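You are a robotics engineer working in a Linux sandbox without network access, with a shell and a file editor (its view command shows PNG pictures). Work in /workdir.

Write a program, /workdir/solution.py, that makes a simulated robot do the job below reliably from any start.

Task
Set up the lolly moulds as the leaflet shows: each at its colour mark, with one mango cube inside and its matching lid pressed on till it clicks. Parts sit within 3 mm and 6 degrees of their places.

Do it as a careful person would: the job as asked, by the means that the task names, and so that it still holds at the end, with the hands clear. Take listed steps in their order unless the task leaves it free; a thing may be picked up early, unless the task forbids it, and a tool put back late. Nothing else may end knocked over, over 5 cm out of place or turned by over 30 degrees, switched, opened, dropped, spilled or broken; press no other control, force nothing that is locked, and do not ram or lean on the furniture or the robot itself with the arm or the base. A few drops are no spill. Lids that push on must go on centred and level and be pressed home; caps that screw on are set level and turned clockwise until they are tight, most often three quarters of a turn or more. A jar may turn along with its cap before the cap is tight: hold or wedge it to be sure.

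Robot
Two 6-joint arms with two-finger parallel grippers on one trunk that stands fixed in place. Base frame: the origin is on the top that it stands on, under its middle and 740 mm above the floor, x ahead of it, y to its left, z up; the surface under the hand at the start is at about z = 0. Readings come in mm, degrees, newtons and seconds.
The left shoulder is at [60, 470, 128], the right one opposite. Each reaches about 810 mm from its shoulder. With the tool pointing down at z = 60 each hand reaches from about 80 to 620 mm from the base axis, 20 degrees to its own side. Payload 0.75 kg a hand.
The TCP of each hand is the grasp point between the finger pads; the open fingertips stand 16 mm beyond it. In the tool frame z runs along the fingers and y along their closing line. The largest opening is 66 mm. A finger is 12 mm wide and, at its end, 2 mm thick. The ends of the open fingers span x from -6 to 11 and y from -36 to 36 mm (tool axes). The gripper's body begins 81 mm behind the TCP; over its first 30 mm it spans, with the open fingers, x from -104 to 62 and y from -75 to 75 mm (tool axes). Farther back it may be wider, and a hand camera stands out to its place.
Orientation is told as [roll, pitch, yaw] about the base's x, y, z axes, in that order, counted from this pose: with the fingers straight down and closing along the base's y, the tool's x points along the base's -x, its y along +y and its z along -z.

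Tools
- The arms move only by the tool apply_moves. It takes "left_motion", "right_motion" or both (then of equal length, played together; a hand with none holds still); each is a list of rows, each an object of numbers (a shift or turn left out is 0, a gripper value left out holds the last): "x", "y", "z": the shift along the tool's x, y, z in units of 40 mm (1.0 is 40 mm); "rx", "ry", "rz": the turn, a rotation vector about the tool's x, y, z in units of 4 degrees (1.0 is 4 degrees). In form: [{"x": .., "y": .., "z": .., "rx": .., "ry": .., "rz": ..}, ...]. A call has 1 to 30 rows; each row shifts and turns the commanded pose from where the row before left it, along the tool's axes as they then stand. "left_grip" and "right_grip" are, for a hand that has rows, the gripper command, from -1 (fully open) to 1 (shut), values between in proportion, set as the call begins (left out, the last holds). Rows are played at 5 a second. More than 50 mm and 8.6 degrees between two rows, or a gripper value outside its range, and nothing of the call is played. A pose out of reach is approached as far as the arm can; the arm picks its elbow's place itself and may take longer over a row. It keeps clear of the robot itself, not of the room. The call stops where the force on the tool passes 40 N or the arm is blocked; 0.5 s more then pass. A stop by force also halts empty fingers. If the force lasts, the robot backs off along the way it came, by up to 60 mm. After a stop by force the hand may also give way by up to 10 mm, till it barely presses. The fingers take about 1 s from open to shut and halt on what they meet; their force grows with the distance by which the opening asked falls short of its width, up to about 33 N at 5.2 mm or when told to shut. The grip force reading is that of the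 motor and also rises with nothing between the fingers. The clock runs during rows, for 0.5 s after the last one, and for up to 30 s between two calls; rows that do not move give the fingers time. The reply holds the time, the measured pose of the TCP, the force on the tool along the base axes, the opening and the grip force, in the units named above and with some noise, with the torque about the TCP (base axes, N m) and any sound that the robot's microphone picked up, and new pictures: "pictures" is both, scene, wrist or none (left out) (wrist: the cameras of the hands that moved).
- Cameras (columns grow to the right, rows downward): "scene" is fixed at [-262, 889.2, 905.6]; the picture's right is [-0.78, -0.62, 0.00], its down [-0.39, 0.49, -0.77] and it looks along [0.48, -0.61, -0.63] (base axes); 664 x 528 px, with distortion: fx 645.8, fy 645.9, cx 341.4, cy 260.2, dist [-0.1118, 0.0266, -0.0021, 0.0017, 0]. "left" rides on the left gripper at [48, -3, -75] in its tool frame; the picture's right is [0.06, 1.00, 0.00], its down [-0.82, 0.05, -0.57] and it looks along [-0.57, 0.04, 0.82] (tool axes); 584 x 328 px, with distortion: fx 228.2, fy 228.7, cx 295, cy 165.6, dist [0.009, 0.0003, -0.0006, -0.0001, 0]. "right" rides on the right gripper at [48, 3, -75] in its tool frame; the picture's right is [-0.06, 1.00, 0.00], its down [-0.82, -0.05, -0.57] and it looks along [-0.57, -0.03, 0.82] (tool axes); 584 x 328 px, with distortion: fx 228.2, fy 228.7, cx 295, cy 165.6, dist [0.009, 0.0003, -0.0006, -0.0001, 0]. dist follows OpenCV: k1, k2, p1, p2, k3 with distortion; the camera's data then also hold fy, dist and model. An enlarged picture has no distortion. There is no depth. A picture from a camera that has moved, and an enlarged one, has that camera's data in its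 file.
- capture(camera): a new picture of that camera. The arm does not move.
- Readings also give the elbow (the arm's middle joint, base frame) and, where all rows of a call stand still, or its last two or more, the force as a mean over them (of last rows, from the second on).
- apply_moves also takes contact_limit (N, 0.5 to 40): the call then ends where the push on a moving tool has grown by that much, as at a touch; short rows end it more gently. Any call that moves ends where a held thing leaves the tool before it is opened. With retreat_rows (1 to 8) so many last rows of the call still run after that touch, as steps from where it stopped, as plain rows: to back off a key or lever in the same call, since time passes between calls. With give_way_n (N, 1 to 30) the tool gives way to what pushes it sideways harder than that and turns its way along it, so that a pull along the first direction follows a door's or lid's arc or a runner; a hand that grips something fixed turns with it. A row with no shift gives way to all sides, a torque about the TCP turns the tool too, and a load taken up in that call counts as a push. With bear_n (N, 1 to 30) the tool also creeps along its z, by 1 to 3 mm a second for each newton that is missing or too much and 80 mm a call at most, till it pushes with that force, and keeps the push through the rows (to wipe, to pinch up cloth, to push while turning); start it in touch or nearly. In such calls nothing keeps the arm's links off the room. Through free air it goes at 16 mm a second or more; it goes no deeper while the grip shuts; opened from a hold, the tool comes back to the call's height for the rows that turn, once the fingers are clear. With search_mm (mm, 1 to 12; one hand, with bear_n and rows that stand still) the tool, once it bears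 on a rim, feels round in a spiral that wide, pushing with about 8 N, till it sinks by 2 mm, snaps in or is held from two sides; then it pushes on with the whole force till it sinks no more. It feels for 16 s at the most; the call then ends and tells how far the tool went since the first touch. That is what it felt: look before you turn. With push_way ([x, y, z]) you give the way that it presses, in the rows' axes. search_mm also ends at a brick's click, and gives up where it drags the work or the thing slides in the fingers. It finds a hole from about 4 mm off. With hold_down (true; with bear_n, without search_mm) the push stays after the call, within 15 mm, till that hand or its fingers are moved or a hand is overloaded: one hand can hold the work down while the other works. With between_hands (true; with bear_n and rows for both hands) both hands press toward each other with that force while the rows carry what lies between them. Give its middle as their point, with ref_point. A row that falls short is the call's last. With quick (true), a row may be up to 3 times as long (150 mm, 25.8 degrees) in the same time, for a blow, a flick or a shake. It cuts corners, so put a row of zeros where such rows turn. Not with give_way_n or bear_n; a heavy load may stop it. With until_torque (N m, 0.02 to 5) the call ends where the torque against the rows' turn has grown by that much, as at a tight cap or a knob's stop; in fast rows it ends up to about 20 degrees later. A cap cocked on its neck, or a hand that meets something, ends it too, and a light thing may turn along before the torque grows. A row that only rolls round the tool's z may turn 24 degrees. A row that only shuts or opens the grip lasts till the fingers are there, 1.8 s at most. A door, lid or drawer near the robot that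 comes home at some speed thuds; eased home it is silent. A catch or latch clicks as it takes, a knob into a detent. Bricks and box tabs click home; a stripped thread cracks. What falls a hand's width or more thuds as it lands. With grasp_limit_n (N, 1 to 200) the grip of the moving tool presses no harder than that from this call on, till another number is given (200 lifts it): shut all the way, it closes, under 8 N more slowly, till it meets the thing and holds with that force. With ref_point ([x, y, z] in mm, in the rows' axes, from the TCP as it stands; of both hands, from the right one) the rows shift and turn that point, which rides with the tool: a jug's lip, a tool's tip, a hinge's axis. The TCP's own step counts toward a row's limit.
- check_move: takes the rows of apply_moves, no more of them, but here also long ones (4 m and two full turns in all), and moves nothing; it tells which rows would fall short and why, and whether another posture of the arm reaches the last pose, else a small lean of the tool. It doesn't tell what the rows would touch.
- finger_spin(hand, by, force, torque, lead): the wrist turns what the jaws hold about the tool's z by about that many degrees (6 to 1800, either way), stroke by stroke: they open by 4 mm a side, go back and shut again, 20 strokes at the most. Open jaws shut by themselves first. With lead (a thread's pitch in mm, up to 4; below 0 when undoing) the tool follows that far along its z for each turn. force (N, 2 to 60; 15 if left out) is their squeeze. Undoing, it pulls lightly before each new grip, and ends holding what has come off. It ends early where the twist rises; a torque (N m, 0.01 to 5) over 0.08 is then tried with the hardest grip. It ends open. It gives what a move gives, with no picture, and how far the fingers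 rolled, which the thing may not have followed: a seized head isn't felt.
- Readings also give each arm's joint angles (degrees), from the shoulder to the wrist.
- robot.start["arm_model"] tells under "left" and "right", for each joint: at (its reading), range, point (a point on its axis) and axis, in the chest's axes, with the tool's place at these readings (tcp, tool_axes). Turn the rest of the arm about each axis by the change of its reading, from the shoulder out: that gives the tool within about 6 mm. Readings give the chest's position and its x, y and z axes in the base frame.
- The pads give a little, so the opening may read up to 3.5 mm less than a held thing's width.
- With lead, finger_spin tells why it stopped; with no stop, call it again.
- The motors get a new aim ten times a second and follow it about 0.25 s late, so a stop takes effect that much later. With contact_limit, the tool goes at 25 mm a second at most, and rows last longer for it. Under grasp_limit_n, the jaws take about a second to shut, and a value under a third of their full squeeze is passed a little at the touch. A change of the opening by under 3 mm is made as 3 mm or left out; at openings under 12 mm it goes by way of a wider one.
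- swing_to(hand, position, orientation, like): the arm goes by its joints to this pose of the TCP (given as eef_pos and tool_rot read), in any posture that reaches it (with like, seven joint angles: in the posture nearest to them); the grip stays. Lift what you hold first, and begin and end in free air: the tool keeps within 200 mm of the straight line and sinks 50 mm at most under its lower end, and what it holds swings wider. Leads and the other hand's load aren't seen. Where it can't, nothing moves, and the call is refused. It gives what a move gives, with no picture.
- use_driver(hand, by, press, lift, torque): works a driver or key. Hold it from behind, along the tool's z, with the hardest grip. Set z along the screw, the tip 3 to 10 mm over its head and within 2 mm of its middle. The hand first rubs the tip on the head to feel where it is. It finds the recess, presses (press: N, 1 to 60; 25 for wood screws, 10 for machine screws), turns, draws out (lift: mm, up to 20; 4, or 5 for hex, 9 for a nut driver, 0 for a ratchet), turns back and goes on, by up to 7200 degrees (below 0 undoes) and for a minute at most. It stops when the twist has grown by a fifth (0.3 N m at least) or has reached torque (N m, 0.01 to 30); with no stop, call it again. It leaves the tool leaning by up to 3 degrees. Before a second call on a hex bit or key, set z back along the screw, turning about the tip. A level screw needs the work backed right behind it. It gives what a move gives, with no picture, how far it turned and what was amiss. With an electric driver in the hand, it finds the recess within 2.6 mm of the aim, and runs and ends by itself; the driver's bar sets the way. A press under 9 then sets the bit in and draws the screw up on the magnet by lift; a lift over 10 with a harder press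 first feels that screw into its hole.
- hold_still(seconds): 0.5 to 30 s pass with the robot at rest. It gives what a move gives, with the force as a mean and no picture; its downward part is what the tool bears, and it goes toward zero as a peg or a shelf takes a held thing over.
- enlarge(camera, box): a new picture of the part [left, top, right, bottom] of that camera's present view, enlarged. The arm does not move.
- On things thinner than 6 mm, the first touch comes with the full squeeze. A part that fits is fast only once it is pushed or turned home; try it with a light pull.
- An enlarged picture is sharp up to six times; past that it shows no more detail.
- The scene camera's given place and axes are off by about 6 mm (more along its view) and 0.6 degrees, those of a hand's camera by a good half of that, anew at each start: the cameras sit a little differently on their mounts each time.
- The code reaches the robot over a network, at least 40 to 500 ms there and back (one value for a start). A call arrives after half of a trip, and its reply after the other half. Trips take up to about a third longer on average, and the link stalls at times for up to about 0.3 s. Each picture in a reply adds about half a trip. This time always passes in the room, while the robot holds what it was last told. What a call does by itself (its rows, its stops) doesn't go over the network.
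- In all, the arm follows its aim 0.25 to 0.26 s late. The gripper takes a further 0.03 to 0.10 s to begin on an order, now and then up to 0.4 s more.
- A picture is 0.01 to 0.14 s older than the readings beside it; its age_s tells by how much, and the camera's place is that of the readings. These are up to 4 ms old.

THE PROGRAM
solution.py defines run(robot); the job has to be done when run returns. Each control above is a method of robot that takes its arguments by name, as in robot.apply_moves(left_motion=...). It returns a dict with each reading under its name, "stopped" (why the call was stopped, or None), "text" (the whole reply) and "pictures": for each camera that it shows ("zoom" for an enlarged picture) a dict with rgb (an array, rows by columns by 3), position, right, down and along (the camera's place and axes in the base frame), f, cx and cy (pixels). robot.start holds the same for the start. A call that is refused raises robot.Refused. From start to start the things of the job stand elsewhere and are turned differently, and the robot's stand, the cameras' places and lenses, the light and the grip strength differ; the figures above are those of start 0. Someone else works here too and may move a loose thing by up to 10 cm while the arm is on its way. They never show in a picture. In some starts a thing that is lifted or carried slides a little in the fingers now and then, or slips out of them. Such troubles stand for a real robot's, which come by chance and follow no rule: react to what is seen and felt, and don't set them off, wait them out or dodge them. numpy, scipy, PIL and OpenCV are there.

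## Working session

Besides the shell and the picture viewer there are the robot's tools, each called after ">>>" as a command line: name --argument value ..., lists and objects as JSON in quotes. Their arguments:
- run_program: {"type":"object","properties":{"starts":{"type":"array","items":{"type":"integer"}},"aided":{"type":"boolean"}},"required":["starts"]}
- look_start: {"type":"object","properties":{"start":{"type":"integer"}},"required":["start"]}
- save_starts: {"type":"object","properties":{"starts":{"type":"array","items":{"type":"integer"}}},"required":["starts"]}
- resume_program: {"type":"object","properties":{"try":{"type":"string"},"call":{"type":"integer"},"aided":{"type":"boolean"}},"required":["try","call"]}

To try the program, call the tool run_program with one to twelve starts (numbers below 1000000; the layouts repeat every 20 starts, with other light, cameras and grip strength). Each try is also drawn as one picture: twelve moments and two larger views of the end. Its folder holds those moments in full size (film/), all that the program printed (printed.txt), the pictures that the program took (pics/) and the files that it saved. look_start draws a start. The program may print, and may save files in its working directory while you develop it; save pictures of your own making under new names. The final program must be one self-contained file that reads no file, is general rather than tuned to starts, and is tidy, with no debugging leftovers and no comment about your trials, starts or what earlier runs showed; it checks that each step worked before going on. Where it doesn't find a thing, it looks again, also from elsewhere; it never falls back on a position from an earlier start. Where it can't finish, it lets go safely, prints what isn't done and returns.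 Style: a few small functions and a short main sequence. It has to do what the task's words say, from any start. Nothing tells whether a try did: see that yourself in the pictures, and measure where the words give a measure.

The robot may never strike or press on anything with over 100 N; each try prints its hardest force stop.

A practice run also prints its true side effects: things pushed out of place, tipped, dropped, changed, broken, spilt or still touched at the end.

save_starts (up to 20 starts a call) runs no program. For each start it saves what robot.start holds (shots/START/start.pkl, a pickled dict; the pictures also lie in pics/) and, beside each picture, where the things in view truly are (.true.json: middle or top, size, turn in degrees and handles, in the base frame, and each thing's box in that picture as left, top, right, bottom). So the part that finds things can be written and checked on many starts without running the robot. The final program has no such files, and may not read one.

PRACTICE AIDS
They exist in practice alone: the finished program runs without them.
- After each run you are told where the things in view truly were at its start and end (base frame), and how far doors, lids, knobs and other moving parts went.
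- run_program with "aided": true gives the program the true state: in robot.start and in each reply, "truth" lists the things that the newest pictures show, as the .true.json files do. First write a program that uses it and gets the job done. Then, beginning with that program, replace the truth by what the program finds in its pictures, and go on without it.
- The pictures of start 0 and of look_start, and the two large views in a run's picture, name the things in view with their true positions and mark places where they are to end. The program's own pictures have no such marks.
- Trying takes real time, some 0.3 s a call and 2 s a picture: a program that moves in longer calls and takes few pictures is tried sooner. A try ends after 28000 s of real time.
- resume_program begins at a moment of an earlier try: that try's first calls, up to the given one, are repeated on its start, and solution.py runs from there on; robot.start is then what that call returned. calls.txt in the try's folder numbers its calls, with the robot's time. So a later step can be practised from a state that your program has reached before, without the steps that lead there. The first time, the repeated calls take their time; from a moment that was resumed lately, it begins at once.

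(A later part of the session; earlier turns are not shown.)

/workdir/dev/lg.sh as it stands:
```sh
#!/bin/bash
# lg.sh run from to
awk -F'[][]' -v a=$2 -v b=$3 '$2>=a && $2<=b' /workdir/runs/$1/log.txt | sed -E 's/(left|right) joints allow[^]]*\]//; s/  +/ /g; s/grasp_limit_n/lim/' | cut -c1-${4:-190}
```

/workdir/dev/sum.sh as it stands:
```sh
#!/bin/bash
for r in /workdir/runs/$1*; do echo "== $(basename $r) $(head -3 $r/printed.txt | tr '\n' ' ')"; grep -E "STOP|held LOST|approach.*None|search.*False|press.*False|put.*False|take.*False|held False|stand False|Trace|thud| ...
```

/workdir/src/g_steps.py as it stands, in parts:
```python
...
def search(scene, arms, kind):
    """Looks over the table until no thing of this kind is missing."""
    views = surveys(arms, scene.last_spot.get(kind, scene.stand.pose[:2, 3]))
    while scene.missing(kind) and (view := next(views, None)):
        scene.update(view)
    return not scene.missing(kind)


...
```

>>> run_program --starts '[400,408,410,414,415,416,418,419,411,412,431,406]'

```text
start 400: the program ran to its end; ended at 1494 s after 892 calls; force stops 0; side effects: none; picture: runs/032_start400/film.png
truly, at the start (base frame, mm): lolly stand middle [348.0, 37.0, 26.0], turned -126.0 degrees; lolly mould middle [383.0, 330.0, 45.0], turned -90.0 degrees; mango cube middle [250.0, 385.0, 17.0], turned -90.0 degrees; lolly mould middle [468.0, 330.0, 45.0], turned -90.0 degrees; mango cube middle [292.0, 385.0, 17.0], turned -90.0 degrees; lolly mould middle [383.0, 250.0, 45.0], turned -90.0 degrees; mango cube middle [250.0, 330.0, 17.0], turned -90.0 degrees; lolly mould middle [467.0, 236.0, 45.0], turned 91.0 degrees; mango cube middle [292.0, 330.0, 17.0], turned -90.0 degrees; lolly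 mould middle [383.0, 410.0, 45.0], turned -90.0 degrees; mango cube middle [250.0, 275.0, 17.0], turned -90.0 degrees; lolly mould middle [468.0, 410.0, 45.0], turned -90.0 degrees; mango cube middle [292.0, 275.0, 17.0], turned -90.0 degrees; stick lid middle [377.0, -195.0, 55.0], turned -73.0 degrees; stick lid middle [290.0, -221.0, 55.0], turned -73.0 degrees; stick lid middle [423.0, -348.0, 55.0], turned -73.0 degrees
truly, at the end (base frame, mm): lolly stand middle [348.0, 37.0, 26.0], turned -126.0 degrees; lolly mould middle [360.0, 115.0, 48.0], turned -100.0 degrees; mango cube middle [375.0, 12.0, 20.0], turned -160.0 degrees; lolly mould middle [417.0, 74.0, 48.0], turned -35.0 degrees; lolly mould middle [320.0, 58.0, 48.0], turned -87.0 degrees; lolly mould middle [376.0, 16.0, 48.0], turned 89.0 degrees; lolly mould middle [335.0, -41.0, 48.0], turned -144.0 degrees; lolly mould middle [278.0, 0.0, 48.0], turned -118.0 degrees; stick lid middle [360.0, 115.0, 89.0], turned 55.0 degrees; stick lid middle [417.0, 74.0, 89.0], turned -125.0 degrees; stick lid middle [320.0, 58.0, 89.0], turned 55.0 degrees; stick lid middle [376.0, 16.0, 89.0], turned -125.0 degrees; stick lid middle [335.0, -41.0, 89.0], turned -125.0 degrees; stick lid middle [278.0, 0.0, 89.0], turned -125.0 degrees; napkin middle [351.0, 657.0, 18.0], its own corners [[315.0, 611.0, 1.0], [265.0, 679.0, 15.0], [380.0, 758.0, 1.0], [467.0, 548.0, 1.0]], 32% lying open; lolly mould tray middle [363.0, 330.0, 8.0], turned -90.0 degrees
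{'touch': 15}
calls 892 looks 125 real 1483 cpu 96

start 408: the program ran to its end; ended at 1433 s after 880 calls; force stops 0; side effects: none; picture: runs/032_start408/film.png
truly, at the start (base frame, mm): lolly stand middle [375.0, 45.0, 26.0], turned 81.0 degrees; lolly mould middle [383.0, 330.0, 45.0], turned -90.0 degrees; mango cube middle [250.0, 385.0, 17.0], turned -90.0 degrees; lolly mould middle [468.0, 330.0, 45.0], turned -90.0 degrees; mango cube middle [292.0, 385.0, 17.0], turned -90.0 degrees; lolly mould middle [383.0, 250.0, 45.0], turned -90.0 degrees; mango cube middle [250.0, 330.0, 17.0], turned -90.0 degrees; lolly mould middle [496.0, 261.0, 45.0], turned 176.0 degrees; mango cube middle [292.0, 330.0, 17.0], turned -90.0 degrees; lolly mould middle [383.0, 410.0, 45.0], turned -90.0 degrees; lolly mould middle [468.0, 410.0, 45.0], turned -90.0 degrees; mango cube middle [292.0, 275.0, 17.0], turned -90.0 degrees; stick lid middle [395.0, -196.0, 55.0], turned -80.0 degrees; stick lid middle [306.0, -211.0, 55.0], turned -80.0 degrees; stick lid middle [421.0, -354.0, 55.0], turned -80.0 degrees; stick lid middle [332.0, -369.0, 55.0], turned -80.0 degrees
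truly, at the end (base frame, mm): lolly stand middle [374.0, 43.0, 26.0], turned 81.0 degrees; lolly mould middle [328.0, -21.0, 48.0], turned -97.0 degrees; lolly mould middle [399.0, -32.0, 48.0], turned -148.0 degrees; lolly mould middle [341.0, 48.0, 48.0], turned -98.0 degrees; lolly mould middle [408.0, 38.0, 48.0], turned 144.0 degrees; lolly mould middle [350.0, 117.0, 48.0], turned -102.0 degrees; lolly mould middle [421.0, 107.0, 48.0], turned -136.0 degrees; mango cube middle [343.0, 46.0, 19.0], turned 65.0 degrees; stick lid middle [328.0, -21.0, 89.0], turned -99.0 degrees; stick lid middle [399.0, -32.0, 89.0], turned -99.0 degrees; stick lid middle [408.0, 38.0, 89.0], turned -99.0 degrees; stick lid middle [341.0, 48.0, 89.0], turned 80.0 degrees; stick lid middle [421.0, 107.0, 89.0], turned -98.0 degrees; stick lid middle [350.0, 117.0, 89.0], turned -99.0 degrees; napkin middle [351.0, 657.0, 18.0], its own corners [[315.0, 611.0, 1.0], [266.0, 679.0, 15.0], [380.0, 758.0, 1.0], [467.0, 547.0, 1.0]], 32% lying open; lolly mould tray middle [363.0, 330.0, 8.0], turned -90.0 degrees
{'take': 1, 'put': 1, 'appr': 1, 'touch': 9, 'relay': 1}
calls 880 looks 136 real 1403 cpu 114

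start 410: the program ran to its end; ended at 1683 s after 1091 calls; force stops 0; side effects: none; picture: runs/032_start410/film.png
truly, at the start (base frame, mm): lolly stand middle [347.0, -76.0, 26.0], turned -10.0 degrees; lolly mould middle [376.0, 274.0, 45.0], turned -166.0 degrees; mango cube middle [250.0, 335.0, 17.0], turned -90.0 degrees; lolly mould middle [468.0, 280.0, 45.0], turned -90.0 degrees; mango cube middle [292.0, 335.0, 17.0], turned -90.0 degrees; lolly mould middle [383.0, 200.0, 45.0], turned -90.0 degrees; mango cube middle [250.0, 280.0, 17.0], turned -90.0 degrees; lolly mould middle [468.0, 200.0, 45.0], turned -90.0 degrees; mango cube middle [292.0, 280.0, 17.0], turned -90.0 degrees; lolly mould middle [383.0, 360.0, 45.0], turned -90.0 degrees; mango cube middle [250.0, 225.0, 17.0], turned -90.0 degrees; lolly mould middle [468.0, 360.0, 45.0], turned -90.0 degrees; mango cube middle [292.0, 225.0, 17.0], turned -90.0 degrees; stick lid middle [386.0, -261.0, 55.0], turned -79.0 degrees; stick lid middle [298.0, -279.0, 55.0], turned -79.0 degrees; stick lid middle [417.0, -418.0, 55.0], turned -79.0 degrees
truly, at the end (base frame, mm): lolly stand middle [347.0, -74.0, 26.0], turned -10.0 degrees; lolly mould middle [283.0, -27.0, 48.0], turned 165.0 degrees; lolly mould middle [271.0, -96.0, 48.0], turned -126.0 degrees; lolly mould middle [353.0, -39.0, 48.0], turned 92.0 degrees; mango cube middle [273.0, -94.0, 20.0], turned -90.0 degrees; lolly mould middle [341.0, -108.0, 48.0], turned -154.0 degrees; lolly mould middle [410.0, -120.0, 48.0], turned -115.0 degrees; mango cube middle [287.0, -28.0, 20.0], turned -24.0 degrees; lolly mould middle [421.0, -52.0, 48.0], turned -137.0 degrees; mango cube middle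 [353.0, -35.0, 20.0], turned 170.0 degrees; stick lid middle [271.0, -96.0, 89.0], turned 170.0 degrees; stick lid middle [283.0, -27.0, 89.0], turned 171.0 degrees; stick lid middle [353.0, -39.0, 89.0], turned -10.0 degrees; stick lid middle [341.0, -108.0, 89.0], turned -10.0 degrees; stick lid middle [410.0, -120.0, 89.0], turned 170.0 degrees; stick lid middle [421.0, -52.0, 89.0], turned -11.0 degrees
{'put': 1, 'touch': 29}
calls 1091 looks 136 real 1641 cpu 103

start 414: the program ran to its end; ended at 1608 s after 882 calls; force stops 0; side effects: none; picture: runs/032_start414/film.png
truly, at the start (base frame, mm): lolly stand middle [390.0, 37.0, 26.0], turned -95.0 degrees; lolly mould middle [383.0, 330.0, 45.0], turned -90.0 degrees; mango cube middle [250.0, 385.0, 17.0], turned -90.0 degrees; lolly mould middle [468.0, 330.0, 45.0], turned -90.0 degrees; mango cube middle [292.0, 385.0, 17.0], turned -90.0 degrees; lolly mould middle [383.0, 250.0, 45.0], turned -90.0 degrees; mango cube middle [250.0, 330.0, 17.0], turned -90.0 degrees; lolly mould middle [468.0, 250.0, 45.0], turned -90.0 degrees; mango cube middle [292.0, 330.0, 17.0], turned -90.0 degrees; lolly mould middle [383.0, 410.0, 45.0], turned -90.0 degrees; mango cube middle [250.0, 275.0, 17.0], turned -90.0 degrees; lolly mould middle [468.0, 410.0, 45.0], turned -90.0 degrees; mango cube middle [292.0, 275.0, 17.0], turned -90.0 degrees; stick lid middle [415.0, -217.0, 55.0], turned -96.0 degrees; stick lid middle [325.0, -208.0, 55.0], turned -96.0 degrees; stick lid middle [399.0, -376.0, 55.0], turned -96.0 degrees
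truly, at the end (base frame, mm): lolly stand middle [389.0, 36.0, 26.0], turned -94.0 degrees; lolly mould middle [429.0, 104.0, 48.0], turned -115.0 degrees; lolly mould middle [358.0, 109.0, 48.0], turned -95.0 degrees; lolly mould middle [424.0, 34.0, 48.0], turned -94.0 degrees; lolly mould middle [354.0, 38.0, 48.0], turned -47.0 degrees; mango cube middle [429.0, 35.0, 20.0], turned 80.0 degrees; lolly mould middle [419.0, -36.0, 48.0], turned -123.0 degrees; mango cube middle [353.0, 109.0, 20.0], turned -124.0 degrees; lolly mould middle [348.0, -30.0, 48.0], turned 23.0 degrees; stick lid middle [358.0, 109.0, 89.0], turned -95.0 degrees; stick lid middle [429.0, 104.0, 89.0], turned -94.0 degrees; stick lid middle [354.0, 38.0, 89.0], turned 87.0 degrees; stick lid middle [424.0, 34.0, 89.0], turned 85.0 degrees; stick lid middle [348.0, -30.0, 89.0], turned -94.0 degrees; stick lid middle [419.0, -36.0, 89.0], turned -95.0 degrees; napkin middle [351.0, 657.0, 18.0], its own corners [[315.0, 611.0, 1.0], [266.0, 679.0, 15.0], [380.0, 758.0, 1.0], [467.0, 547.0, 1.0]], 32% lying open
{'take': 1, 'touch': 12, 'relay': 1}
calls 882 looks 132 real 1532 cpu 111

start 415: the program ran to its end; ended at 2244 s after 1511 calls; force stops 0; side effects: none; picture: runs/032_start415/film.png
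truly, at the start (base frame, mm): lolly stand middle [412.0, -20.0, 26.0], turned 96.0 degrees; lolly mould middle [383.0, 280.0, 45.0], turned -90.0 degrees; mango cube middle [250.0, 335.0, 17.0], turned -90.0 degrees; lolly mould middle [468.0, 280.0, 45.0], turned -90.0 degrees; mango cube middle [292.0, 335.0, 17.0], turned -90.0 degrees; lolly mould middle [383.0, 200.0, 45.0], turned -90.0 degrees; mango cube middle [250.0, 280.0, 17.0], turned -90.0 degrees; lolly mould middle [477.0, 210.0, 45.0], turned -99.0 degrees; mango cube middle [292.0, 280.0, 17.0], turned -90.0 degrees; lolly mould middle [383.0, 360.0, 45.0], turned -90.0 degrees; lolly mould middle [468.0, 360.0, 45.0], turned -90.0 degrees; mango cube middle [292.0, 225.0, 17.0], turned -90.0 degrees; stick lid middle [405.0, -242.0, 55.0], turned -82.0 degrees; stick lid middle [316.0, -254.0, 55.0], turned -82.0 degrees; stick lid middle [427.0, -400.0, 55.0], turned -82.0 degrees; stick lid middle [337.0, -412.0, 55.0], turned -82.0 degrees
truly, at the end (base frame, mm): lolly stand middle [413.0, -19.0, 26.0], turned 97.0 degrees; lolly mould middle [457.0, -84.0, 48.0], turned -92.0 degrees; lolly mould middle [388.0, -93.0, 48.0], turned -135.0 degrees; lolly mould middle [379.0, -23.0, 48.0], turned 103.0 degrees; lolly mould middle [449.0, -16.0, 48.0], turned -116.0 degrees; mango cube middle [446.0, -19.0, 20.0], turned -86.0 degrees; lolly mould middle [440.0, 55.0, 48.0], turned -122.0 degrees; mango cube middle [373.0, 45.0, 20.0], turned -129.0 degrees; lolly mould middle [370.0, 46.0, 48.0], turned -92.0 degrees; stick lid middle [388.0, -93.0, 89.0], turned -83.0 degrees; stick lid middle [457.0, -84.0, 89.0], turned -85.0 degrees; stick lid middle [379.0, -23.0, 89.0], turned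 -85.0 degrees; stick lid middle [449.0, -16.0, 89.0], turned 97.0 degrees; stick lid middle [440.0, 55.0, 89.0], turned -83.0 degrees; stick lid middle [370.0, 46.0, 89.0], turned -83.0 degrees; napkin middle [351.0, 607.0, 18.0], its own corners [[315.0, 561.0, 1.0], [266.0, 629.0, 15.0], [380.0, 708.0, 1.0], [467.0, 497.0, 1.0]], 32% lying open
{'put': 1, 'check': 1, 'aim': 1, 'touch': 59, 'relay': 1}
calls 1511 looks 150 real 2301 cpu 131

start 416: the program ran to its end; ended at 1838 s after 1096 calls; force stops 0; side effects: none; picture: runs/032_start416/film.png
truly, at the start (base frame, mm): lolly stand middle [362.0, -119.0, 26.0], turned -84.0 degrees; lolly mould middle [367.0, 179.0, 45.0], turned -88.0 degrees; mango cube middle [233.0, 230.0, 17.0], turned -88.0 degrees; lolly mould middle [452.0, 182.0, 45.0], turned -88.0 degrees; mango cube middle [275.0, 231.0, 17.0], turned -88.0 degrees; lolly mould middle [370.0, 99.0, 45.0], turned -88.0 degrees; mango cube middle [235.0, 175.0, 17.0], turned -88.0 degrees; lolly mould middle [455.0, 102.0, 45.0], turned -88.0 degrees; mango cube middle [277.0, 176.0, 17.0], turned -88.0 degrees; lolly mould middle [365.0, 259.0, 45.0], turned -88.0 degrees; mango cube middle [237.0, 120.0, 17.0], turned -88.0 degrees; lolly mould middle [450.0, 262.0, 45.0], turned -88.0 degrees; mango cube middle [279.0, 121.0, 17.0], turned -88.0 degrees; stick lid middle [420.0, -346.0, 55.0], turned -102.0 degrees; stick lid middle [332.0, -327.0, 55.0], turned -102.0 degrees; stick lid middle [387.0, -502.0, 55.0], turned -102.0 degrees
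truly, at the end (base frame, mm): lolly stand middle [363.0, -116.0, 26.0], turned -85.0 degrees; lolly mould middle [390.0, -43.0, 48.0], turned -100.0 degrees; mango cube middle [328.0, -118.0, 20.0], turned -51.0 degrees; lolly mould middle [322.0, -48.0, 48.0], turned 122.0 degrees; lolly mould middle [398.0, -111.0, 48.0], turned -81.0 degrees; mango cube middle [319.0, -48.0, 20.0], turned -100.0 degrees; lolly mould middle [328.0, -119.0, 48.0], turned -82.0 degrees; mango cube middle [392.0, -44.0, 20.0], turned -155.0 degrees; lolly mould middle [335.0, -188.0, 48.0], turned -16.0 degrees; lolly mould middle [405.0, -181.0, 48.0], turned -145.0 degrees; stick lid middle [322.0, -48.0, 89.0], turned -84.0 degrees; stick lid middle [390.0, -43.0, 89.0], turned -85.0 degrees; stick lid middle [328.0, -119.0, 89.0], turned -86.0 degrees; stick lid middle [398.0, -111.0, 89.0], turned -84.0 degrees; stick lid middle [405.0, -181.0, 89.0], turned -85.0 degrees; stick lid middle [335.0, -188.0, 89.0], turned -85.0 degrees
{'touch': 39, 'relay': 1}
calls 1096 looks 127 real 1750 cpu 102

start 418: the program ran to its end; ended at 1656 s after 1037 calls; force stops 0; side effects: none; picture: runs/032_start418/film.png
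truly, at the start (base frame, mm): lolly stand middle [325.0, -12.0, 26.0], turned 143.0 degrees; lolly mould middle [371.0, 338.0, 45.0], turned -85.0 degrees; mango cube middle [234.0, 381.0, 17.0], turned -85.0 degrees; lolly mould middle [455.0, 346.0, 45.0], turned -85.0 degrees; mango cube middle [275.0, 384.0, 17.0], turned -85.0 degrees; lolly mould middle [378.0, 258.0, 45.0], turned -85.0 degrees; mango cube middle [239.0, 326.0, 17.0], turned -85.0 degrees; lolly mould middle [462.0, 266.0, 45.0], turned -85.0 degrees; mango cube middle [280.0, 330.0, 17.0], turned -85.0 degrees; lolly mould middle [363.0, 418.0, 45.0], turned -85.0 degrees; mango cube middle [244.0, 271.0, 17.0], turned -85.0 degrees; lolly mould middle [448.0, 425.0, 45.0], turned -85.0 degrees; mango cube middle [285.0, 275.0, 17.0], turned -85.0 degrees; stick lid middle [412.0, -216.0, 55.0], turned -90.0 degrees; stick lid middle [322.0, -217.0, 55.0], turned -90.0 degrees; stick lid middle [412.0, -376.0, 55.0], turned -90.0 degrees
truly, at the end (base frame, mm): lolly stand middle [325.0, -13.0, 26.0], turned 143.0 degrees; lolly mould middle [360.0, -83.0, 48.0], turned 54.0 degrees; lolly mould middle [402.0, -28.0, 48.0], turned -135.0 degrees; mango cube middle [361.0, -82.0, 20.0], turned -136.0 degrees; lolly mould middle [347.0, 14.0, 48.0], turned 50.0 degrees; lolly mould middle [304.0, -42.0, 48.0], turned -122.0 degrees; lolly mould middle [248.0, 1.0, 48.0], turned -133.0 degrees; lolly mould middle [291.0, 57.0, 48.0], turned -121.0 degrees; stick lid middle [360.0, -83.0, 89.0], turned 142.0 degrees; stick lid middle [402.0, -28.0, 89.0], turned -37.0 degrees; stick lid middle [304.0, -42.0, 89.0], turned -38.0 degrees; stick lid middle [347.0, 14.0, 89.0], turned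 -38.0 degrees; stick lid middle [248.0, 1.0, 89.0], turned -39.0 degrees; stick lid middle [291.0, 57.0, 89.0], turned -38.0 degrees; napkin middle [351.0, 657.0, 18.0], its own corners [[315.0, 611.0, 1.0], [265.0, 679.0, 15.0], [380.0, 758.0, 1.0], [467.0, 548.0, 1.0]], 32% lying open; lolly mould tray middle [351.0, 336.0, 8.0], turned -85.0 degrees
{'put': 1, 'touch': 15, 'relay': 3}
calls 1037 looks 153 real 1578 cpu 128

start 419: the program ran to its end; ended at 1753 s after 1346 calls; force stops 0; side effects: none; picture: runs/032_start419/film.png
truly, at the start (base frame, mm): lolly stand middle [273.0, -72.0, 26.0], turned -57.0 degrees; lolly mould middle [333.0, 230.0, 45.0], turned -90.0 degrees; lolly mould middle [418.0, 230.0, 45.0], turned -90.0 degrees; mango cube middle [242.0, 285.0, 17.0], turned -90.0 degrees; lolly mould middle [333.0, 150.0, 45.0], turned -90.0 degrees; lolly mould middle [439.0, 130.0, 45.0], turned 64.0 degrees; mango cube middle [242.0, 230.0, 17.0], turned -90.0 degrees; lolly mould middle [333.0, 310.0, 45.0], turned -90.0 degrees; lolly mould middle [418.0, 310.0, 45.0], turned -90.0 degrees; mango cube middle [242.0, 175.0, 17.0], turned -90.0 degrees; stick lid middle [351.0, -286.0, 55.0], turned -82.0 degrees; stick lid middle [262.0, -297.0, 55.0], turned -82.0 degrees; stick lid middle [372.0, -444.0, 55.0], turned -82.0 degrees; stick lid middle [283.0, -456.0, 55.0], turned -82.0 degrees; stick lid middle [362.0, -365.0, 55.0], turned -82.0 degrees; stick lid middle [273.0, -377.0, 55.0], turned -82.0 degrees
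truly, at the end (base frame, mm): lolly stand middle [274.0, -71.0, 26.0], turned -57.0 degrees; lolly mould middle [207.0, -31.0, 48.0], turned -123.0 degrees; lolly mould middle [266.0, 7.0, 48.0], turned -146.0 degrees; lolly mould middle [304.0, -51.0, 48.0], turned -146.0 degrees; mango cube middle [305.0, -53.0, 19.0], turned -98.0 degrees; lolly mould middle [245.0, -90.0, 48.0], turned 38.0 degrees; lolly mould middle [342.0, -109.0, 48.0], turned -125.0 degrees; mango cube middle [267.0, 6.0, 20.0], turned 159.0 degrees; lolly mould middle [284.0, -149.0, 48.0], turned -143.0 degrees; mango cube middle [207.0, -28.0, 20.0], turned -163.0 degrees; stick lid middle [207.0, -31.0, 89.0], turned -57.0 degrees; stick lid middle [266.0, 7.0, 89.0], turned -57.0 degrees; stick lid middle [304.0, -51.0, 89.0], turned 123.0 degrees; stick lid middle [245.0, -90.0, 89.0], turned 123.0 degrees; stick lid middle [284.0, -149.0, 89.0], turned -57.0 degrees; stick lid middle [342.0, -109.0, 89.0], turned -57.0 degrees
{'touch': 65}
calls 1346 looks 126 real 1847 cpu 102

start 411: the program ran to its end; ended at 1672 s after 800 calls; force stops 0; side effects: none; picture: runs/032_start411/film.png
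truly, at the start (base frame, mm): lolly stand middle [378.0, -102.0, 26.0], turned -169.0 degrees; lolly mould middle [371.0, 194.0, 45.0], turned -86.0 degrees; mango cube middle [235.0, 239.0, 17.0], turned -86.0 degrees; lolly mould middle [456.0, 199.0, 45.0], turned -86.0 degrees; mango cube middle [277.0, 242.0, 17.0], turned -86.0 degrees; lolly mould middle [376.0, 114.0, 45.0], turned -86.0 degrees; mango cube middle [238.0, 184.0, 17.0], turned -86.0 degrees; lolly mould middle [449.0, 105.0, 45.0], turned 173.0 degrees; mango cube middle [280.0, 187.0, 17.0], turned -86.0 degrees; lolly mould middle [365.0, 273.0, 45.0], turned -86.0 degrees; mango cube middle [242.0, 129.0, 17.0], turned -86.0 degrees; lolly mould middle [450.0, 279.0, 45.0], turned -86.0 degrees; mango cube middle [284.0, 132.0, 17.0], turned -86.0 degrees; stick lid middle [421.0, -349.0, 55.0], turned -93.0 degrees; stick lid middle [332.0, -345.0, 55.0], turned -93.0 degrees; stick lid middle [413.0, -509.0, 55.0], turned -93.0 degrees
truly, at the end (base frame, mm): lolly stand middle [378.0, -102.0, 26.0], turned -169.0 degrees; lolly mould middle [453.0, -124.0, 48.0], turned -155.0 degrees; mango cube middle [381.0, -136.0, 20.0], turned 64.0 degrees; lolly mould middle [442.0, -55.0, 48.0], turned -86.0 degrees; mango cube middle [452.0, -125.0, 20.0], turned 167.0 degrees; lolly mould middle [386.0, -137.0, 48.0], turned -100.0 degrees; mango cube middle [441.0, -57.0, 20.0], turned -85.0 degrees; lolly mould middle [373.0, -67.0, 48.0], turned 150.0 degrees; lolly mould middle [302.0, -80.0, 48.0], turned -105.0 degrees; mango cube middle [303.0, -80.0, 20.0], turned -130.0 degrees; lolly mould middle [316.0, -149.0, 48.0], turned -86.0 degrees; mango cube middle [374.0, -65.0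, 20.0], turned -80.0 degrees; stick lid middle [453.0, -124.0, 89.0], turned -170.0 degrees; stick lid middle [442.0, -55.0, 89.0], turned -171.0 degrees; stick lid middle [386.0, -137.0, 89.0], turned 10.0 degrees; stick lid middle [373.0, -67.0, 89.0], turned 11.0 degrees
{'appr': 1, 'touch': 7}
calls 800 looks 127 real 1497 cpu 100

start 412: the program ran to its end; ended at 2064 s after 1261 calls; force stops 0; side effects: none; picture: runs/032_start412/film.png
truly, at the start (base frame, mm): lolly stand middle [381.0, 7.0, 26.0], turned 17.0 degrees; lolly mould middle [378.0, 344.0, 45.0], turned -88.0 degrees; mango cube middle [244.0, 395.0, 17.0], turned -88.0 degrees; lolly mould middle [463.0, 347.0, 45.0], turned -88.0 degrees; mango cube middle [286.0, 396.0, 17.0], turned -88.0 degrees; lolly mould middle [380.0, 264.0, 45.0], turned -88.0 degrees; mango cube middle [246.0, 340.0, 17.0], turned -88.0 degrees; lolly mould middle [465.0, 267.0, 45.0], turned -88.0 degrees; mango cube middle [288.0, 341.0, 17.0], turned -88.0 degrees; lolly mould middle [376.0, 424.0, 45.0], turned -88.0 degrees; mango cube middle [247.0, 285.0, 17.0], turned -88.0 degrees; lolly mould middle [461.0, 427.0, 45.0], turned -88.0 degrees; mango cube middle [289.0, 286.0, 17.0], turned -88.0 degrees; stick lid middle [400.0, -209.0, 55.0], turned -93.0 degrees; stick lid middle [310.0, -205.0, 55.0], turned -93.0 degrees; stick lid middle [393.0, -369.0, 55.0], turned -93.0 degrees
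truly, at the end (base frame, mm): lolly stand middle [381.0, 7.0, 26.0], turned 16.0 degrees; lolly mould middle [304.0, 22.0, 48.0], turned -131.0 degrees; lolly mould middle [323.0, -45.0, 48.0], turned -154.0 degrees; mango cube middle [460.0, -2.0, 20.0], turned -28.0 degrees; lolly mould middle [371.0, 42.0, 48.0], turned -134.0 degrees; lolly mould middle [390.0, -25.0, 48.0], turned -150.0 degrees; lolly mould middle [458.0, -6.0, 48.0], turned -137.0 degrees; lolly mould middle [438.0, 60.0, 48.0], turned -116.0 degrees; mango cube middle [371.0, 43.0, 20.0], turned 179.0 degrees; stick lid middle [323.0, -45.0, 89.0], turned -164.0 degrees; stick lid middle [304.0, 22.0, 89.0], turned -164.0 degrees; stick lid middle [390.0, -25.0, 89.0], turned -163.0 degrees; stick lid middle [371.0, 42.0, 89.0], turned 17.0 degrees; stick lid middle [458.0, -6.0, 89.0], turned 16.0 degrees; stick lid middle [438.0, 60.0, 89.0], turned 17.0 degrees; napkin middle [351.0, 657.0, 18.0], its own corners [[315.0, 611.0, 1.0], [265.0, 679.0, 15.0], [380.0, 758.0, 1.0], [467.0, 548.0, 1.0]], 32% lying open
{'touch': 42, 'relay': 1}
calls 1261 looks 142 real 2048 cpu 112

start 431: the program ran to its end; ended at 1329 s after 863 calls; force stops 0; side effects: none; picture: runs/032_start431/film.png
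truly, at the start (base frame, mm): lolly stand middle [378.0, -102.0, 26.0], turned -169.0 degrees; lolly mould middle [371.0, 194.0, 45.0], turned -86.0 degrees; mango cube middle [235.0, 239.0, 17.0], turned -86.0 degrees; lolly mould middle [455.0, 200.0, 45.0], turned -86.0 degrees; mango cube middle [277.0, 242.0, 17.0], turned -86.0 degrees; lolly mould middle [376.0, 114.0, 45.0], turned -86.0 degrees; mango cube middle [238.0, 184.0, 17.0], turned -86.0 degrees; lolly mould middle [449.0, 105.0, 45.0], turned 173.0 degrees; mango cube middle [280.0, 187.0, 17.0], turned -86.0 degrees; lolly mould middle [365.0, 274.0, 45.0], turned -86.0 degrees; mango cube middle [242.0, 129.0, 17.0], turned -86.0 degrees; lolly mould middle [450.0, 279.0, 45.0], turned -86.0 degrees; mango cube middle [284.0, 132.0, 17.0], turned -86.0 degrees; stick lid middle [422.0, -349.0, 55.0], turned -93.0 degrees; stick lid middle [332.0, -345.0, 55.0], turned -93.0 degrees; stick lid middle [414.0, -509.0, 55.0], turned -93.0 degrees
truly, at the end (base frame, mm): lolly stand middle [378.0, -102.0, 26.0], turned -169.0 degrees; lolly mould middle [454.0, -123.0, 48.0], turned -130.0 degrees; mango cube middle [370.0, -66.0, 20.0], turned 51.0 degrees; lolly mould middle [441.0, -54.0, 48.0], turned -134.0 degrees; mango cube middle [305.0, -81.0, 19.0], turned -19.0 degrees; lolly mould middle [371.0, -67.0, 48.0], turned -98.0 degrees; lolly mould middle [385.0, -136.0, 48.0], turned 144.0 degrees; mango cube middle [316.0, -151.0, 20.0], turned -43.0 degrees; lolly mould middle [315.0, -149.0, 48.0], turned -139.0 degrees; lolly mould middle [302.0, -81.0, 48.0], turned -124.0 degrees; stick lid middle [454.0, -123.0, 89.0], turned -169.0 degrees; stick lid middle [441.0, -54.0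, 89.0], turned -169.0 degrees; stick lid middle [385.0, -136.0, 89.0], turned 10.0 degrees; stick lid middle [371.0, -67.0, 89.0], turned 11.0 degrees; stick lid middle [302.0, -81.0, 89.0], turned -169.0 degrees; stick lid middle [315.0, -149.0, 89.0], turned -169.0 degrees
{'touch': 14}
calls 863 looks 126 real 1337 cpu 100

start 406: the program ran to its end; ended at 1297 s after 854 calls; force stops 0; side effects: none; picture: runs/032_start406/film.png
truly, at the start (base frame, mm): lolly stand middle [274.0, -114.0, 26.0], turned -149.0 degrees; lolly mould middle [319.0, 177.0, 45.0], turned -89.0 degrees; mango cube middle [186.0, 231.0, 17.0], turned -89.0 degrees; lolly mould middle [404.0, 178.0, 45.0], turned -89.0 degrees; mango cube middle [228.0, 231.0, 17.0], turned -89.0 degrees; lolly mould middle [319.0, 97.0, 45.0], turned -89.0 degrees; mango cube middle [186.0, 176.0, 17.0], turned -89.0 degrees; lolly mould middle [404.0, 98.0, 45.0], turned -89.0 degrees; mango cube middle [228.0, 176.0, 17.0], turned -89.0 degrees; lolly mould middle [318.0, 257.0, 45.0], turned -89.0 degrees; mango cube middle [187.0, 121.0, 17.0], turned -89.0 degrees; lolly mould middle [403.0, 258.0, 45.0], turned -89.0 degrees; mango cube middle [229.0, 121.0, 17.0], turned -89.0 degrees; stick lid middle [344.0, -365.0, 55.0], turned -89.0 degrees; stick lid middle [254.0, -367.0, 55.0], turned -89.0 degrees; stick lid middle [346.0, -525.0, 55.0], turned -89.0 degrees
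truly, at the end (base frame, mm): lolly stand middle [274.0, -114.0, 26.0], turned -149.0 degrees; lolly mould middle [316.0, -49.0, 48.0], turned -93.0 degrees; lolly mould middle [353.0, -108.0, 48.0], turned -127.0 degrees; lolly mould middle [292.0, -144.0, 48.0], turned -96.0 degrees; mango cube middle [317.0, -53.0, 20.0], turned -48.0 degrees; lolly mould middle [257.0, -83.0, 48.0], turned -100.0 degrees; mango cube middle [259.0, -80.0, 20.0], turned -166.0 degrees; lolly mould middle [196.0, -119.0, 48.0], turned -125.0 degrees; lolly mould middle [232.0, -179.0, 48.0], turned -138.0 degrees; mango cube middle [351.0, -111.0, 20.0], turned 163.0 degrees; stick lid middle [353.0, -108.0, 89.0], turned -150.0 degrees; stick lid middle [316.0, -49.0, 89.0], turned -150.0 degrees; stick lid middle [292.0, -144.0, 89.0], turned 31.0 degrees; stick lid middle [257.0, -83.0, 89.0], turned 31.0 degrees; stick lid middle [196.0, -119.0, 89.0], turned -149.0 degrees; stick lid middle [232.0, -179.0, 89.0], turned -149.0 degrees
{'touch': 9, 'press': 2}
calls 854 looks 130 real 1352 cpu 109
```

```bash
cd /workdir && cp -r src old/src_032 && for r in runs/032*; do echo "$(basename $r) snaps $(grep -c snap $r/log.txt) lidchecks $(grep -c 'check (lid H[^ ]*,0 True) -> True' $r/log.txt) cubechecks $(grep -c 'check (cube.*-> True' $r/log.txt)"; done; dev/sum.sh 032 5 110 | grep -v "^==" | head -30; cat dev/touches.py
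```

```text
032_start400 snaps 6 lidchecks 6 cubechecks 6
032_start406 snaps 6 lidchecks 6 cubechecks 6
032_start408 snaps 6 lidchecks 6 cubechecks 6
032_start410 snaps 6 lidchecks 6 cubechecks 6
032_start411 snaps 6 lidchecks 6 cubechecks 6
032_start412 snaps 6 lidchecks 6 cubechecks 6
032_start414 snaps 6 lidchecks 6 cubechecks 6
032_start415 snaps 6 lidchecks 6 cubechecks 6
032_start416 snaps 6 lidchecks 6 cubechecks 6
032_start418 snaps 6 lidchecks 6 cubechecks 6
032_start419 snaps 6 lidchecks 6 cubechecks 6
032_start431 snaps 6 lidchecks 6 cubechecks 6
[585] press (right ) -> False
[605] press (right ) -> False
[263] take (left omould@[376. 249. 46.] ) -> False
[266] approach (mould H0,35,o,0) -> None
[297] put (left H70,35,p,0) -> False
[323] put (left H0,35,o,0) -> False
[212] approach (mould H-70,-35,g,0) -> None
[159] take (left pmould@[473. 404. 46.] ) -> False
[169] aim (left H-70,-35,g,0) -> None
[182] check (mould H-70,-35,g,0 False) -> False
[214] put (left H-70,-35,g,0) -> False
[222] put (left H-70,-35,g,0) -> False
import sys,glob,re,numpy as np
np.set_printoptions(precision=1,suppress=True,linewidth=220)
for r in sorted(glob.glob(f'/workdir/runs/{sys.argv[1]}*')):
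    T=[];print(r.split('/')[-1])
    for l in open(r+'/log.txt'):
        m=re.match(r'\[\d+\] touched \[(.*)\]',l)
        if m: T.append(np.array(m[1].split(),float))
        m=re.match(r'\[(\d+)\] feel \((\w+) <\[(.*)\] az(\S+) t(\S+)>\) -> (\w+)',l)
        if m:
            T=np.array(T);az=np.radians(float(m[4]));R=np.array([[np.cos(az),np.sin(az)],[-np.sin(az),np.cos(az)]])
            print(f'   {m[1]:>5} {m[2][0]} az{m[4]:>4} t{m[5]:>3} {m[6][0]} n{len(T):2d} end{T[-1]} inTool{R@T[-1,:2]} z:',' '.join(f'{z:.0f}' for z in T[:,2]));T=[]
```

```bash
cd /workdir && python3 - <<'E'
import re,glob,numpy as np
# per lid put: number of touches, first and last touch offsets in the radial frame of the arm
rows=[]
for r in sorted(glob.glob('runs/03[2]*')+glob.glob('runs/02[679]*')):
    T=[];aim=None
    for l in open(r+'/log.txt'):
        if '] aim (' in l and '-> <' in l: aim=l;T=[]
        if 'touched' in l: T.append(np.array(re.search(r'touched \[([^]]*)\]',l)[1].split(),float))
        if '] feel (' in l and T:
            arm='left' if 'left' in aim else 'right';p=np.array(re.search(r'<\[([^]]*)\]',aim)[1].split(),float);az,t=map(float,re.search(r'az(-?\d+) t(\d+)',aim).groups())
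            a=np.arctan2(p[1]-(470 if arm=='left' else -470),p[0]-60);R=np.array([[np.cos(a),np.sin(a)],[-np.sin(a),np.cos(a)]])
            rows.append((r[5:],arm,len(T),R@T[0][:2],R@T[-1][:2],T[0][2],T[-1][2],'True' in l.split('->')[1],(az-np.degrees(a)+180)%360-180,t))
n=np.array([r[2] for r in rows]);print(len(rows),'touch counts',np.bincount(n))
for r in rows:
    if r[2]>=8: print(r[0],r[1][0],r[2],'first',r[3].round(1),'last',r[4].round(1),'z',r[5],r[6],r[7],'az',round(r[8]),'t',r[9])
E
```

```text
228 touch counts [ 0 97 23 19 12  9 10  8 10  3  5  6  4  6  4  1  1  2  0  1  7]
026_start107 r 11 first [ 0.6 -0. ] last [ 2.5 -0.1] z 1.9 2.2 True az -59 t 35.0
026_start107 r 12 first [0.7 0.5] last [-0.9  0.9] z 3.4 0.2 True az 116 t 30.0
026_start107 r 11 first [0.9 0.3] last [0.1 1.9] z 4.8 0.8 True az 109 t 15.0
026_start132 r 8 first [1.4 0. ] last [2.7 0.4] z 4.0 -1.9 True az 148 t 29.0
026_start132 r 12 first [1.4 1.3] last [1.1 1.4] z 3.2 -1.1 True az 139 t 29.0
026_start132 r 8 first [ 1.6 -0.3] last [ 2.4 -0.9] z 5.4 1.7 True az -36 t 12.0
026_start157 r 20 first [ 0.2 -0.4] last [ 3.6 -0.3] z 5.3 2.8 False az 46 t 5.0
026_start157 r 14 first [1.3 0.6] last [ 0.6 -1. ] z 3.4 2.7 True az 46 t 5.0
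026_start167 r 13 first [ 1.3 -0.3] last [ 2.2 -0.9] z 4.9 1.0 True az 116 t 30.0
026_start173 r 9 first [ 0.7 -1.7] last [ 3.1 -0.6] z 4.2 0.2 True az 73 t 0.0
026_start173 r 13 first [ 1.3 -1.5] last [ 1.9 -1.7] z 3.9 -0.2 True az 82 t 1.0
026_start173 r 10 first [ 0.8 -0.6] last [ 2.2 -1.5] z 4.7 0.8 True az 61 t 0.0
026_start173 r 13 first [ 1.3 -1.1] last [ 2.5 -1.1] z 4.2 -0.5 True az 70 t 0.0
026_start173 r 20 first [ 1.3 -0.7] last [0.7 3.3] z 5.1 4.2 False az 80 t 1.0
026_start44 r 8 first [ 1.3 -0.1] last [1.9 1.9] z 2.3 1.9 True az -35 t 12.0
027_start200 r 11 first [0.5 2.3] last [3.5 1.4] z 4.0 0.6 True az -1 t 34.0
027_start200 r 13 first [0.6 0.3] last [1.3 1.2] z 5.3 1.2 True az -2 t 24.0
027_start200 r 12 first [1.5 1.5] last [3.2 1.4] z 3.6 -0.3 True az -10 t 1.0
027_start201 l 9 first [ 1.6 -0.1] last [2.3 1.3] z 1.9 1.0 True az 36 t 12.0
027_start202 r 13 first [ 1.8 -0.5] last [ 0.4 -2.2] z 3.7 -0.3 True az -46 t 24.0
027_start202 r 20 first [ 1.6 -0.1] last [ 2.1 -2.7] z 4.0 3.7 False az 131 t 0.0
027_start202 r 14 first [0.8 0.1] last [1.9 2.8] z 3.7 -0.0 True az 130 t 0.0
027_start202 r 12 first [-0.3  0.6] last [3.4 1.2] z 6.0 2.2 True az 141 t 0.0
027_start203 r 11 first [ 1.4 -1. ] last [ 2.7 -2.5] z 3.6 -0.1 True az 130 t 15.0
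027_start205 r 20 first [0.5 0.3] last [ 4.7 -1. ] z 3.6 3.0 False az 125 t 15.0
027_start205 r 8 first [ 0.5 -1.3] last [-1.2 -0.3] z 3.8 -0.2 True az -64 t 1.0
027_start208 r 8 first [ 0.4 -0.2] last [0.5 1. ] z 5.7 1.7 True az 27 t 12.0
027_start210 r 8 first [0.7 0.3] last [-0.5 -1.1] z 2.6 -1.4 True az 119 t 15.0
027_start218 r 10 first [ 0.2 -0.5] last [-0.5 -0.9] z 7.3 2.9 True az 73 t 1.0
027_start218 r 8 first [ 1.1 -0.7] last [ 0.6 -0.9] z 6.1 1.7 True az 81 t 0.0
027_start219 r 20 first [0.9 0.1] last [-1.5  0.6] z 7.0 6.6 False az 52 t 0.0
027_start219 r 20 first [2.4 0.2] last [ 2.1 -2. ] z 6.9 6.8 False az 52 t 0.0
027_start219 r 17 first [ 0.7 -0.3] last [ 3.4 -0.7] z 6.8 2.3 True az 52 t 1.0
027_start219 r 10 first [1.6 1.7] last [3.7 0. ] z 3.8 -0.1 True az 71 t 0.0
027_start219 r 9 first [1.8 1. ] last [ 3.3 -0.1] z 4.9 1.0 True az 68 t 1.0
032_start410 r 20 first [1.2 0.9] last [-1.4  1.2] z 2.9 -0.6 True az 120 t 15.0
032_start412 l 8 first [ 0.6 -0.3] last [-1.5 -0.3] z 5.3 1.8 True az 63 t 24.0
032_start412 r 15 first [-0.2 -0.5] last [-0.  -0.9] z 4.5 0.6 True az 138 t 30.0
032_start412 r 10 first [ 0.9 -0.3] last [1.  1.3] z 2.1 1.7 True az -47 t 12.0
032_start415 r 10 first [1.8 2.5] last [-0.3  0.4] z 6.5 3.2 True az 37 t 24.0
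032_start415 r 13 first [1.3 0.2] last [2.  2.3] z 5.3 2.4 True az 51 t 12.0
032_start415 r 19 first [0.8 0.6] last [1.2 2.5] z 5.5 1.6 True az 40 t 12.0
032_start415 r 8 first [0.4 0.1] last [0.9 1.1] z 4.6 0.0 True az 48 t 1.0
032_start416 r 14 first [ 0.6 -0. ] last [-1.4 -0.1] z 5.1 0.9 True az 42 t 1.0
032_start416 r 17 first [-0.1  0.4] last [-0.8 -0.8] z 4.8 0.9 True az 49 t 1.0
032_start418 r 8 first [0.9 1.5] last [1.1 0.3] z 4.7 0.6 True az 74 t 0.0
032_start419 r 14 first [0.8 0.1] last [-1.6  1. ] z 4.3 0.4 True az 57 t 0.0
032_start419 r 16 first [0.6 0.6] last [-1.7  0.6] z 3.6 -0.2 True az 64 t 1.0
032_start419 r 11 first [0.9 0. ] last [0.3 1.8] z 5.3 1.6 True az 52 t 0.0
032_start419 r 11 first [1.  0.5] last [-1.4 -1. ] z 4.0 0.4 True az 68 t 0.0
```

```bash
cd /workdir && f(){ dev/lg.sh "$@" | grep -v "\] [lr] n" ; }; echo 415; f 032_start415 140 230 150; echo 411; f 032_start411 186 222 150; echo 408; dev/lg.sh 032_start408 250 272 150; echo 414;  dev/lg.sh 032_start414 150 165 150
```

```text
415
[140] look 41 left <[202.2 509.1 232.3] az16 t1>
[144] look 42 right <[391.6 -88.9 227.3] az-50 t1>
[147] look 43 right <[313.4 -36.4 224.6] az-41 t1>
[150] look 44 right <[ 466.8 -176.2 235. ] az-64 t1>
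[150] update +olid@[ 423. -403. 59.]
[150] search lid looks 27 -> True
[154] look 45 left <[334.4 290.1 127.9] az-7 t42>
[154] update ~gmould@[381. 279. 45.][-1.9 -3. 1.2] ~omould@[382. 198. 45.][-1. -4.5 1.1] ~pmould@[381. 359. 46.][-3.5 -4. 1.8]
[154] approach (mould H-70,-35,g,0) -> (left gmould@[381. 279. 45.] <[378.9 279.4 79. ] az-13 t42> <[-2.4 0. 74.6] az-0 t42> H-70,-35,g,0)
[158] look 46 left <[354.1 285.9 104.6] az-14 t42>
[166] look 47 left <[380.1 280.6 125.3] az-13 t42>
[166] held True moved in tool axes [-0.2 -0.1 -1.4] [-0.2 0. 0.9]
[166] take (left gmould@[381. 281. 93.] <[378.9 279.4 79. ] az-13 t42> <[-2.4 0. 74.6] az-0 t42>) -> True
[169] look 48 left <[367.7 39.3 206.8] az-52 t1>
[169] stand True [-0.5 -0.2 0.2] -0.05
[169] held True moved in tool axes [-2.8 -0. 8. ] [ -0.1 -12.1 0.3]
[169] aim (left H-70,-35,g,0) -> None
[178] let_go (left) -> None
[182] look 49 right <[450.6 -85.6 160.1] az-75 t31>
[182] stand True [ 0.4 -0. -0.6] 0.0
[182] check (mould H-70,-35,g,0 False) -> False
[186] look 50 left <[336.7 341.6 229.9] az-25 t0>
[186] update +gmould@[380. 254. 44.]
[186] search mould looks 1 -> True
[189] look 51 left <[348.9 292.5 129.8] az-54 t42>
[189] approach (mould H-70,-35,g,0) -> (left gmould@[380. 254. 45.] <[378.5 255.7 78.4] az-47 t42> <[-2.4 0. 74.6] az-0 t42> H-70,-35,g,0)
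[193] look 52 left <[363.1 275. 103.8] az-48 t42>
[201] look 53 left <[382.2 256.3 124.5] az-48 t42>
[201] held True moved in tool axes [ 0.1 -0.2 -1.4] [ 0. -0.1 -0.1]
[201] take (left gmould@[383. 255. 92.] <[378.5 255.7 78.4] az-47 t42> <[-2.4 0. 74.6] az-0 t42>) -> True
[204] look 54 left <[367.7 40.3 207.2] az-54 t0>
[204] stand True [-0.3 -0.1 0.6] 0.0
[204] held True moved in tool axes [ 0.3 -0.2 -0.6] [-0. -0.2 0.1]
[205] aim (left H-70,-35,g,0) -> <[452.9 -85.9 80.6] az-54 t42>
[214] put (left <[452.9 -85.9 80.6] az-54 t42> H-70,-35,g,0) -> False
[218] look 55 left <[368.1 40. 206. ] az-54 t1>
[218] stand True [-0.1 0.1 0.1] -0.02
[218] held True moved in tool axes [-0.9 0.7 0.5] [-0.2 -0.7 0.9]
[219] aim (left H-70,-35,g,0) -> <[452.1 -85.5 80.5] az-53 t41>
[229] put (left <[452.1 -85.5 80.5] az-53 t41> H-70,-35,g,0) -> True
411
[189] look 43 left <[460.2 272.9 122.5] az-69 t42>
[189] held True moved in tool axes [-0.9 1.6 -0.5] [-0. -0.1 0.2]
[189] take (left pmould@[461. 272. 89.] <[457.6 273.1 79.9] az-69 t42> <[-2.4 0. 74.6] az-0 t42>) -> True
[192] look 44 left <[314.7 7.8 205.5] az-65 t1>
[192] stand True [-0.1 0.2 1.8] 0.12
[192] held True moved in tool axes [-0.3 0.1 0.1] [-0. -0.4 0. ]
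[193] aim (left H70,35,p,0) -> <[ 314.9 -155.1 82.6] az-65 t42>
[201] put (left <[ 314.9 -155.1 82.6] az-65 t42> H70,35,p,0) -> True
[204] let_go (left) -> None
[208] look 45 right <[ 314.4 -161.8 160. ] az-39 t31>
[208] stand True [ 0.1 0.2 -1.4] -0.11
[208] contents purple -0.968
[208] check (mould H70,35,p,0 False) -> True
[212] look 46 left <[431.8 220.7 133.6] az-37 t33>
[212] update -gmould@[462. 193. 44.]
[212] approach (mould H-70,-35,g,0) -> None
[215] look 47 left <[464.9 173.7 229.3] az-36 t0>
[218] look 48 left <[332.6 170.7 228.7] az-47 t0>
[218] update +gmould@[453. 265. 45.]
[218] search mould looks 2 -> True
[221] look 49 left <[425. 119.6 136.7] az-37 t34>
[221] update ~omould@[454. 96. 46.][-3.3 -1. 1.9]
[221] approach (mould H0,-35,o,0) -> (left omould@[454. 96. 46.] <[452.6 96.4 80.1] az-40 t34> <[-1.2 0. 74.9] az-0 t34> H0,-35,o,0)
408
[250] l n4 <[419.3 105.3 78.7] az-54 t0> F[ 1.1 -2.2 3.5] w56.6/0.1 g57 
[251] l n5 <[420.5 105.4 108.9] az-54 t1> F[ 4.2 -3.9 -4.8] w56.6/0.1 
[252] l n2 <[420.4 106.1 165. ] az-54 t0> F[ 1.3 -2.4 -4.2] w65.8/0.1 g66 
[252] let_go (left) -> None
[253] l n22 <[417.8 102.9 167.7] az-135 t32> F[ 2.4 -1.9 2.9] w65.8/0.1 
[255] look 53 left <[417.6 100.4 167.8] az-135 t32>
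[255] stand True [0.2 0.4 0.6] -0.16
[255] contents purple -0.904
[255] check (mould H70,-35,p,0 False) -> True
[256] l n30 <[380.5 249.1 151.2] az-32 t0> F[ 0.4 -0.6 3.5] w65.8/0.1 g66 
[258] look 54 left <[381. 248.4 151.2] az-32 t0>
[258] approach (mould H0,35,o,0) -> (left omould@[376. 249. 46.] <[379.3 246.9 78.8] az-34 t0> <[ 4. 0. 74.] az-0 t0> H0,35,o,0)
[259] l n2 <[379.4 247.4 130.9] az-34 t0> F[0.9 0. 3.3] w61.6/0.1 g62 
[260] l n2 <[378.5 247.7 116.4] az-34 t0> F[0.8 0.1 4.3] w61.6/0.1 g62 
[262] look 55 left <[379. 247.3 115.8] az-34 t0>
[263] l n2 <[378.9 246.6 145.8] az-35 t0> F[ 1.3 -0.7 -5.1] w61.6/0.1 
[263] take (left omould@[376. 249. 46.] <[379.3 246.9 78.8] az-34 t0> <[ 4. 0. 74.] az-0 t0>) -> False
[264] l n10 <[376.9 247.2 152.8] az-64 t0> F[1.2 0.5 4.2] w65.8/0.1 g66 
[266] look 56 left <[377.5 245.7 151.9] az-64 t0>
[266] update -omould@[376. 249. 46.]
[266] approach (mould H0,35,o,0) -> None
[267] l n7 <[334. 171.1 228.2] az-48 t1> F[-7. 8.2 -3.8] w65.8/0.1 g66 
[269] look 57 left <[334.7 170.3 228.6] az-48 t1>
[269] update +omould@[471. 237. 44.]
[269] search mould looks 1 -> True
[270] l n13 <[376. 408. 148.9] az-5 t0> F[ 0.3 -0.1 3.6] w65.8/0.1 g66 
[272] look 58 left <[375.8 408.1 148.2] az-5 t0>
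[272] approach (mould H70,35,p,0) -> (left pmould@[375. 409. 45.] <[379.3 408.8 78. ] az-7 t0> <[ 4. 0. 74.] az-0 t0> H70,35,p,0)
414
[151] look 38 left <[411.3 -39. 168.3] az95 t32>
[151] stand True [-0.8 0. 0. ] -0.02
[151] contents purple -0.947
[151] check (mould H70,35,p,0 False) -> True
[152] l n21 <[460.1 404.1 147.5] az-1 t12> F[1.7 0.3 4.3] w66.1/0.0 g66 
[154] look 39 left <[460.4 403.9 146.7] az-1 t12>
[154] approach (mould H70,-35,p,0) -> (left pmould@[473. 404. 46.] <[474.8 403.7 79.3] az-0 t12> <[ 2.2 0. 74.7] az-0 t12> H70,-35,p,0)
[155] l n2 <[463.7 403. 131.3] az-1 t12> F[ 2.4 -0.3 4.7] w61.9/0.1 g62 
[156] l n2 <[466.2 404.1 117. ] az-1 t12> F[ 1.2 -1. 4.6] w61.9/0.1 g62 
[158] look 40 left <[466.1 404.3 116.7] az-1 t12>
[159] l n2 <[460.9 403.3 146.5] az-0 t12> F[ 0. 0.3 -6.5] w61.9/0.1 
[159] take (left pmould@[473. 404. 46.] <[474.8 403.7 79.3] az-0 t12> <[ 2.2 0. 74.7] az-0 t12>) -> False
[160] l n7 <[462. 410.5 149.6] az-30 t12> F[ 1. -1.1 4.2] w66.1/0.0 g66 
[162] look 41 left <[461.8 409.8 149.2] az-30 t12>
[162] update -pmould@[473. 404. 46.] +pmould@[408. 382. 46.] ~gmould@[387. 325. 46.][-1.7 2.5 2.6]
[163] l n20 <[428. 398.3 147.4] az35 t15> F[1.9 0.2 3.8] w66.1/0.0 g66 
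[165] look 42 left <[427.6 399. 145.9] az35 t15>
[165] approach (mould H70,-35,p,0) -> (left pmould@[408. 382. 47.] <[412.8 384.7 78.8] az32 t15> <[ 5.9 0. 72.7] az-0 t15> H70,-35,p,0)
```

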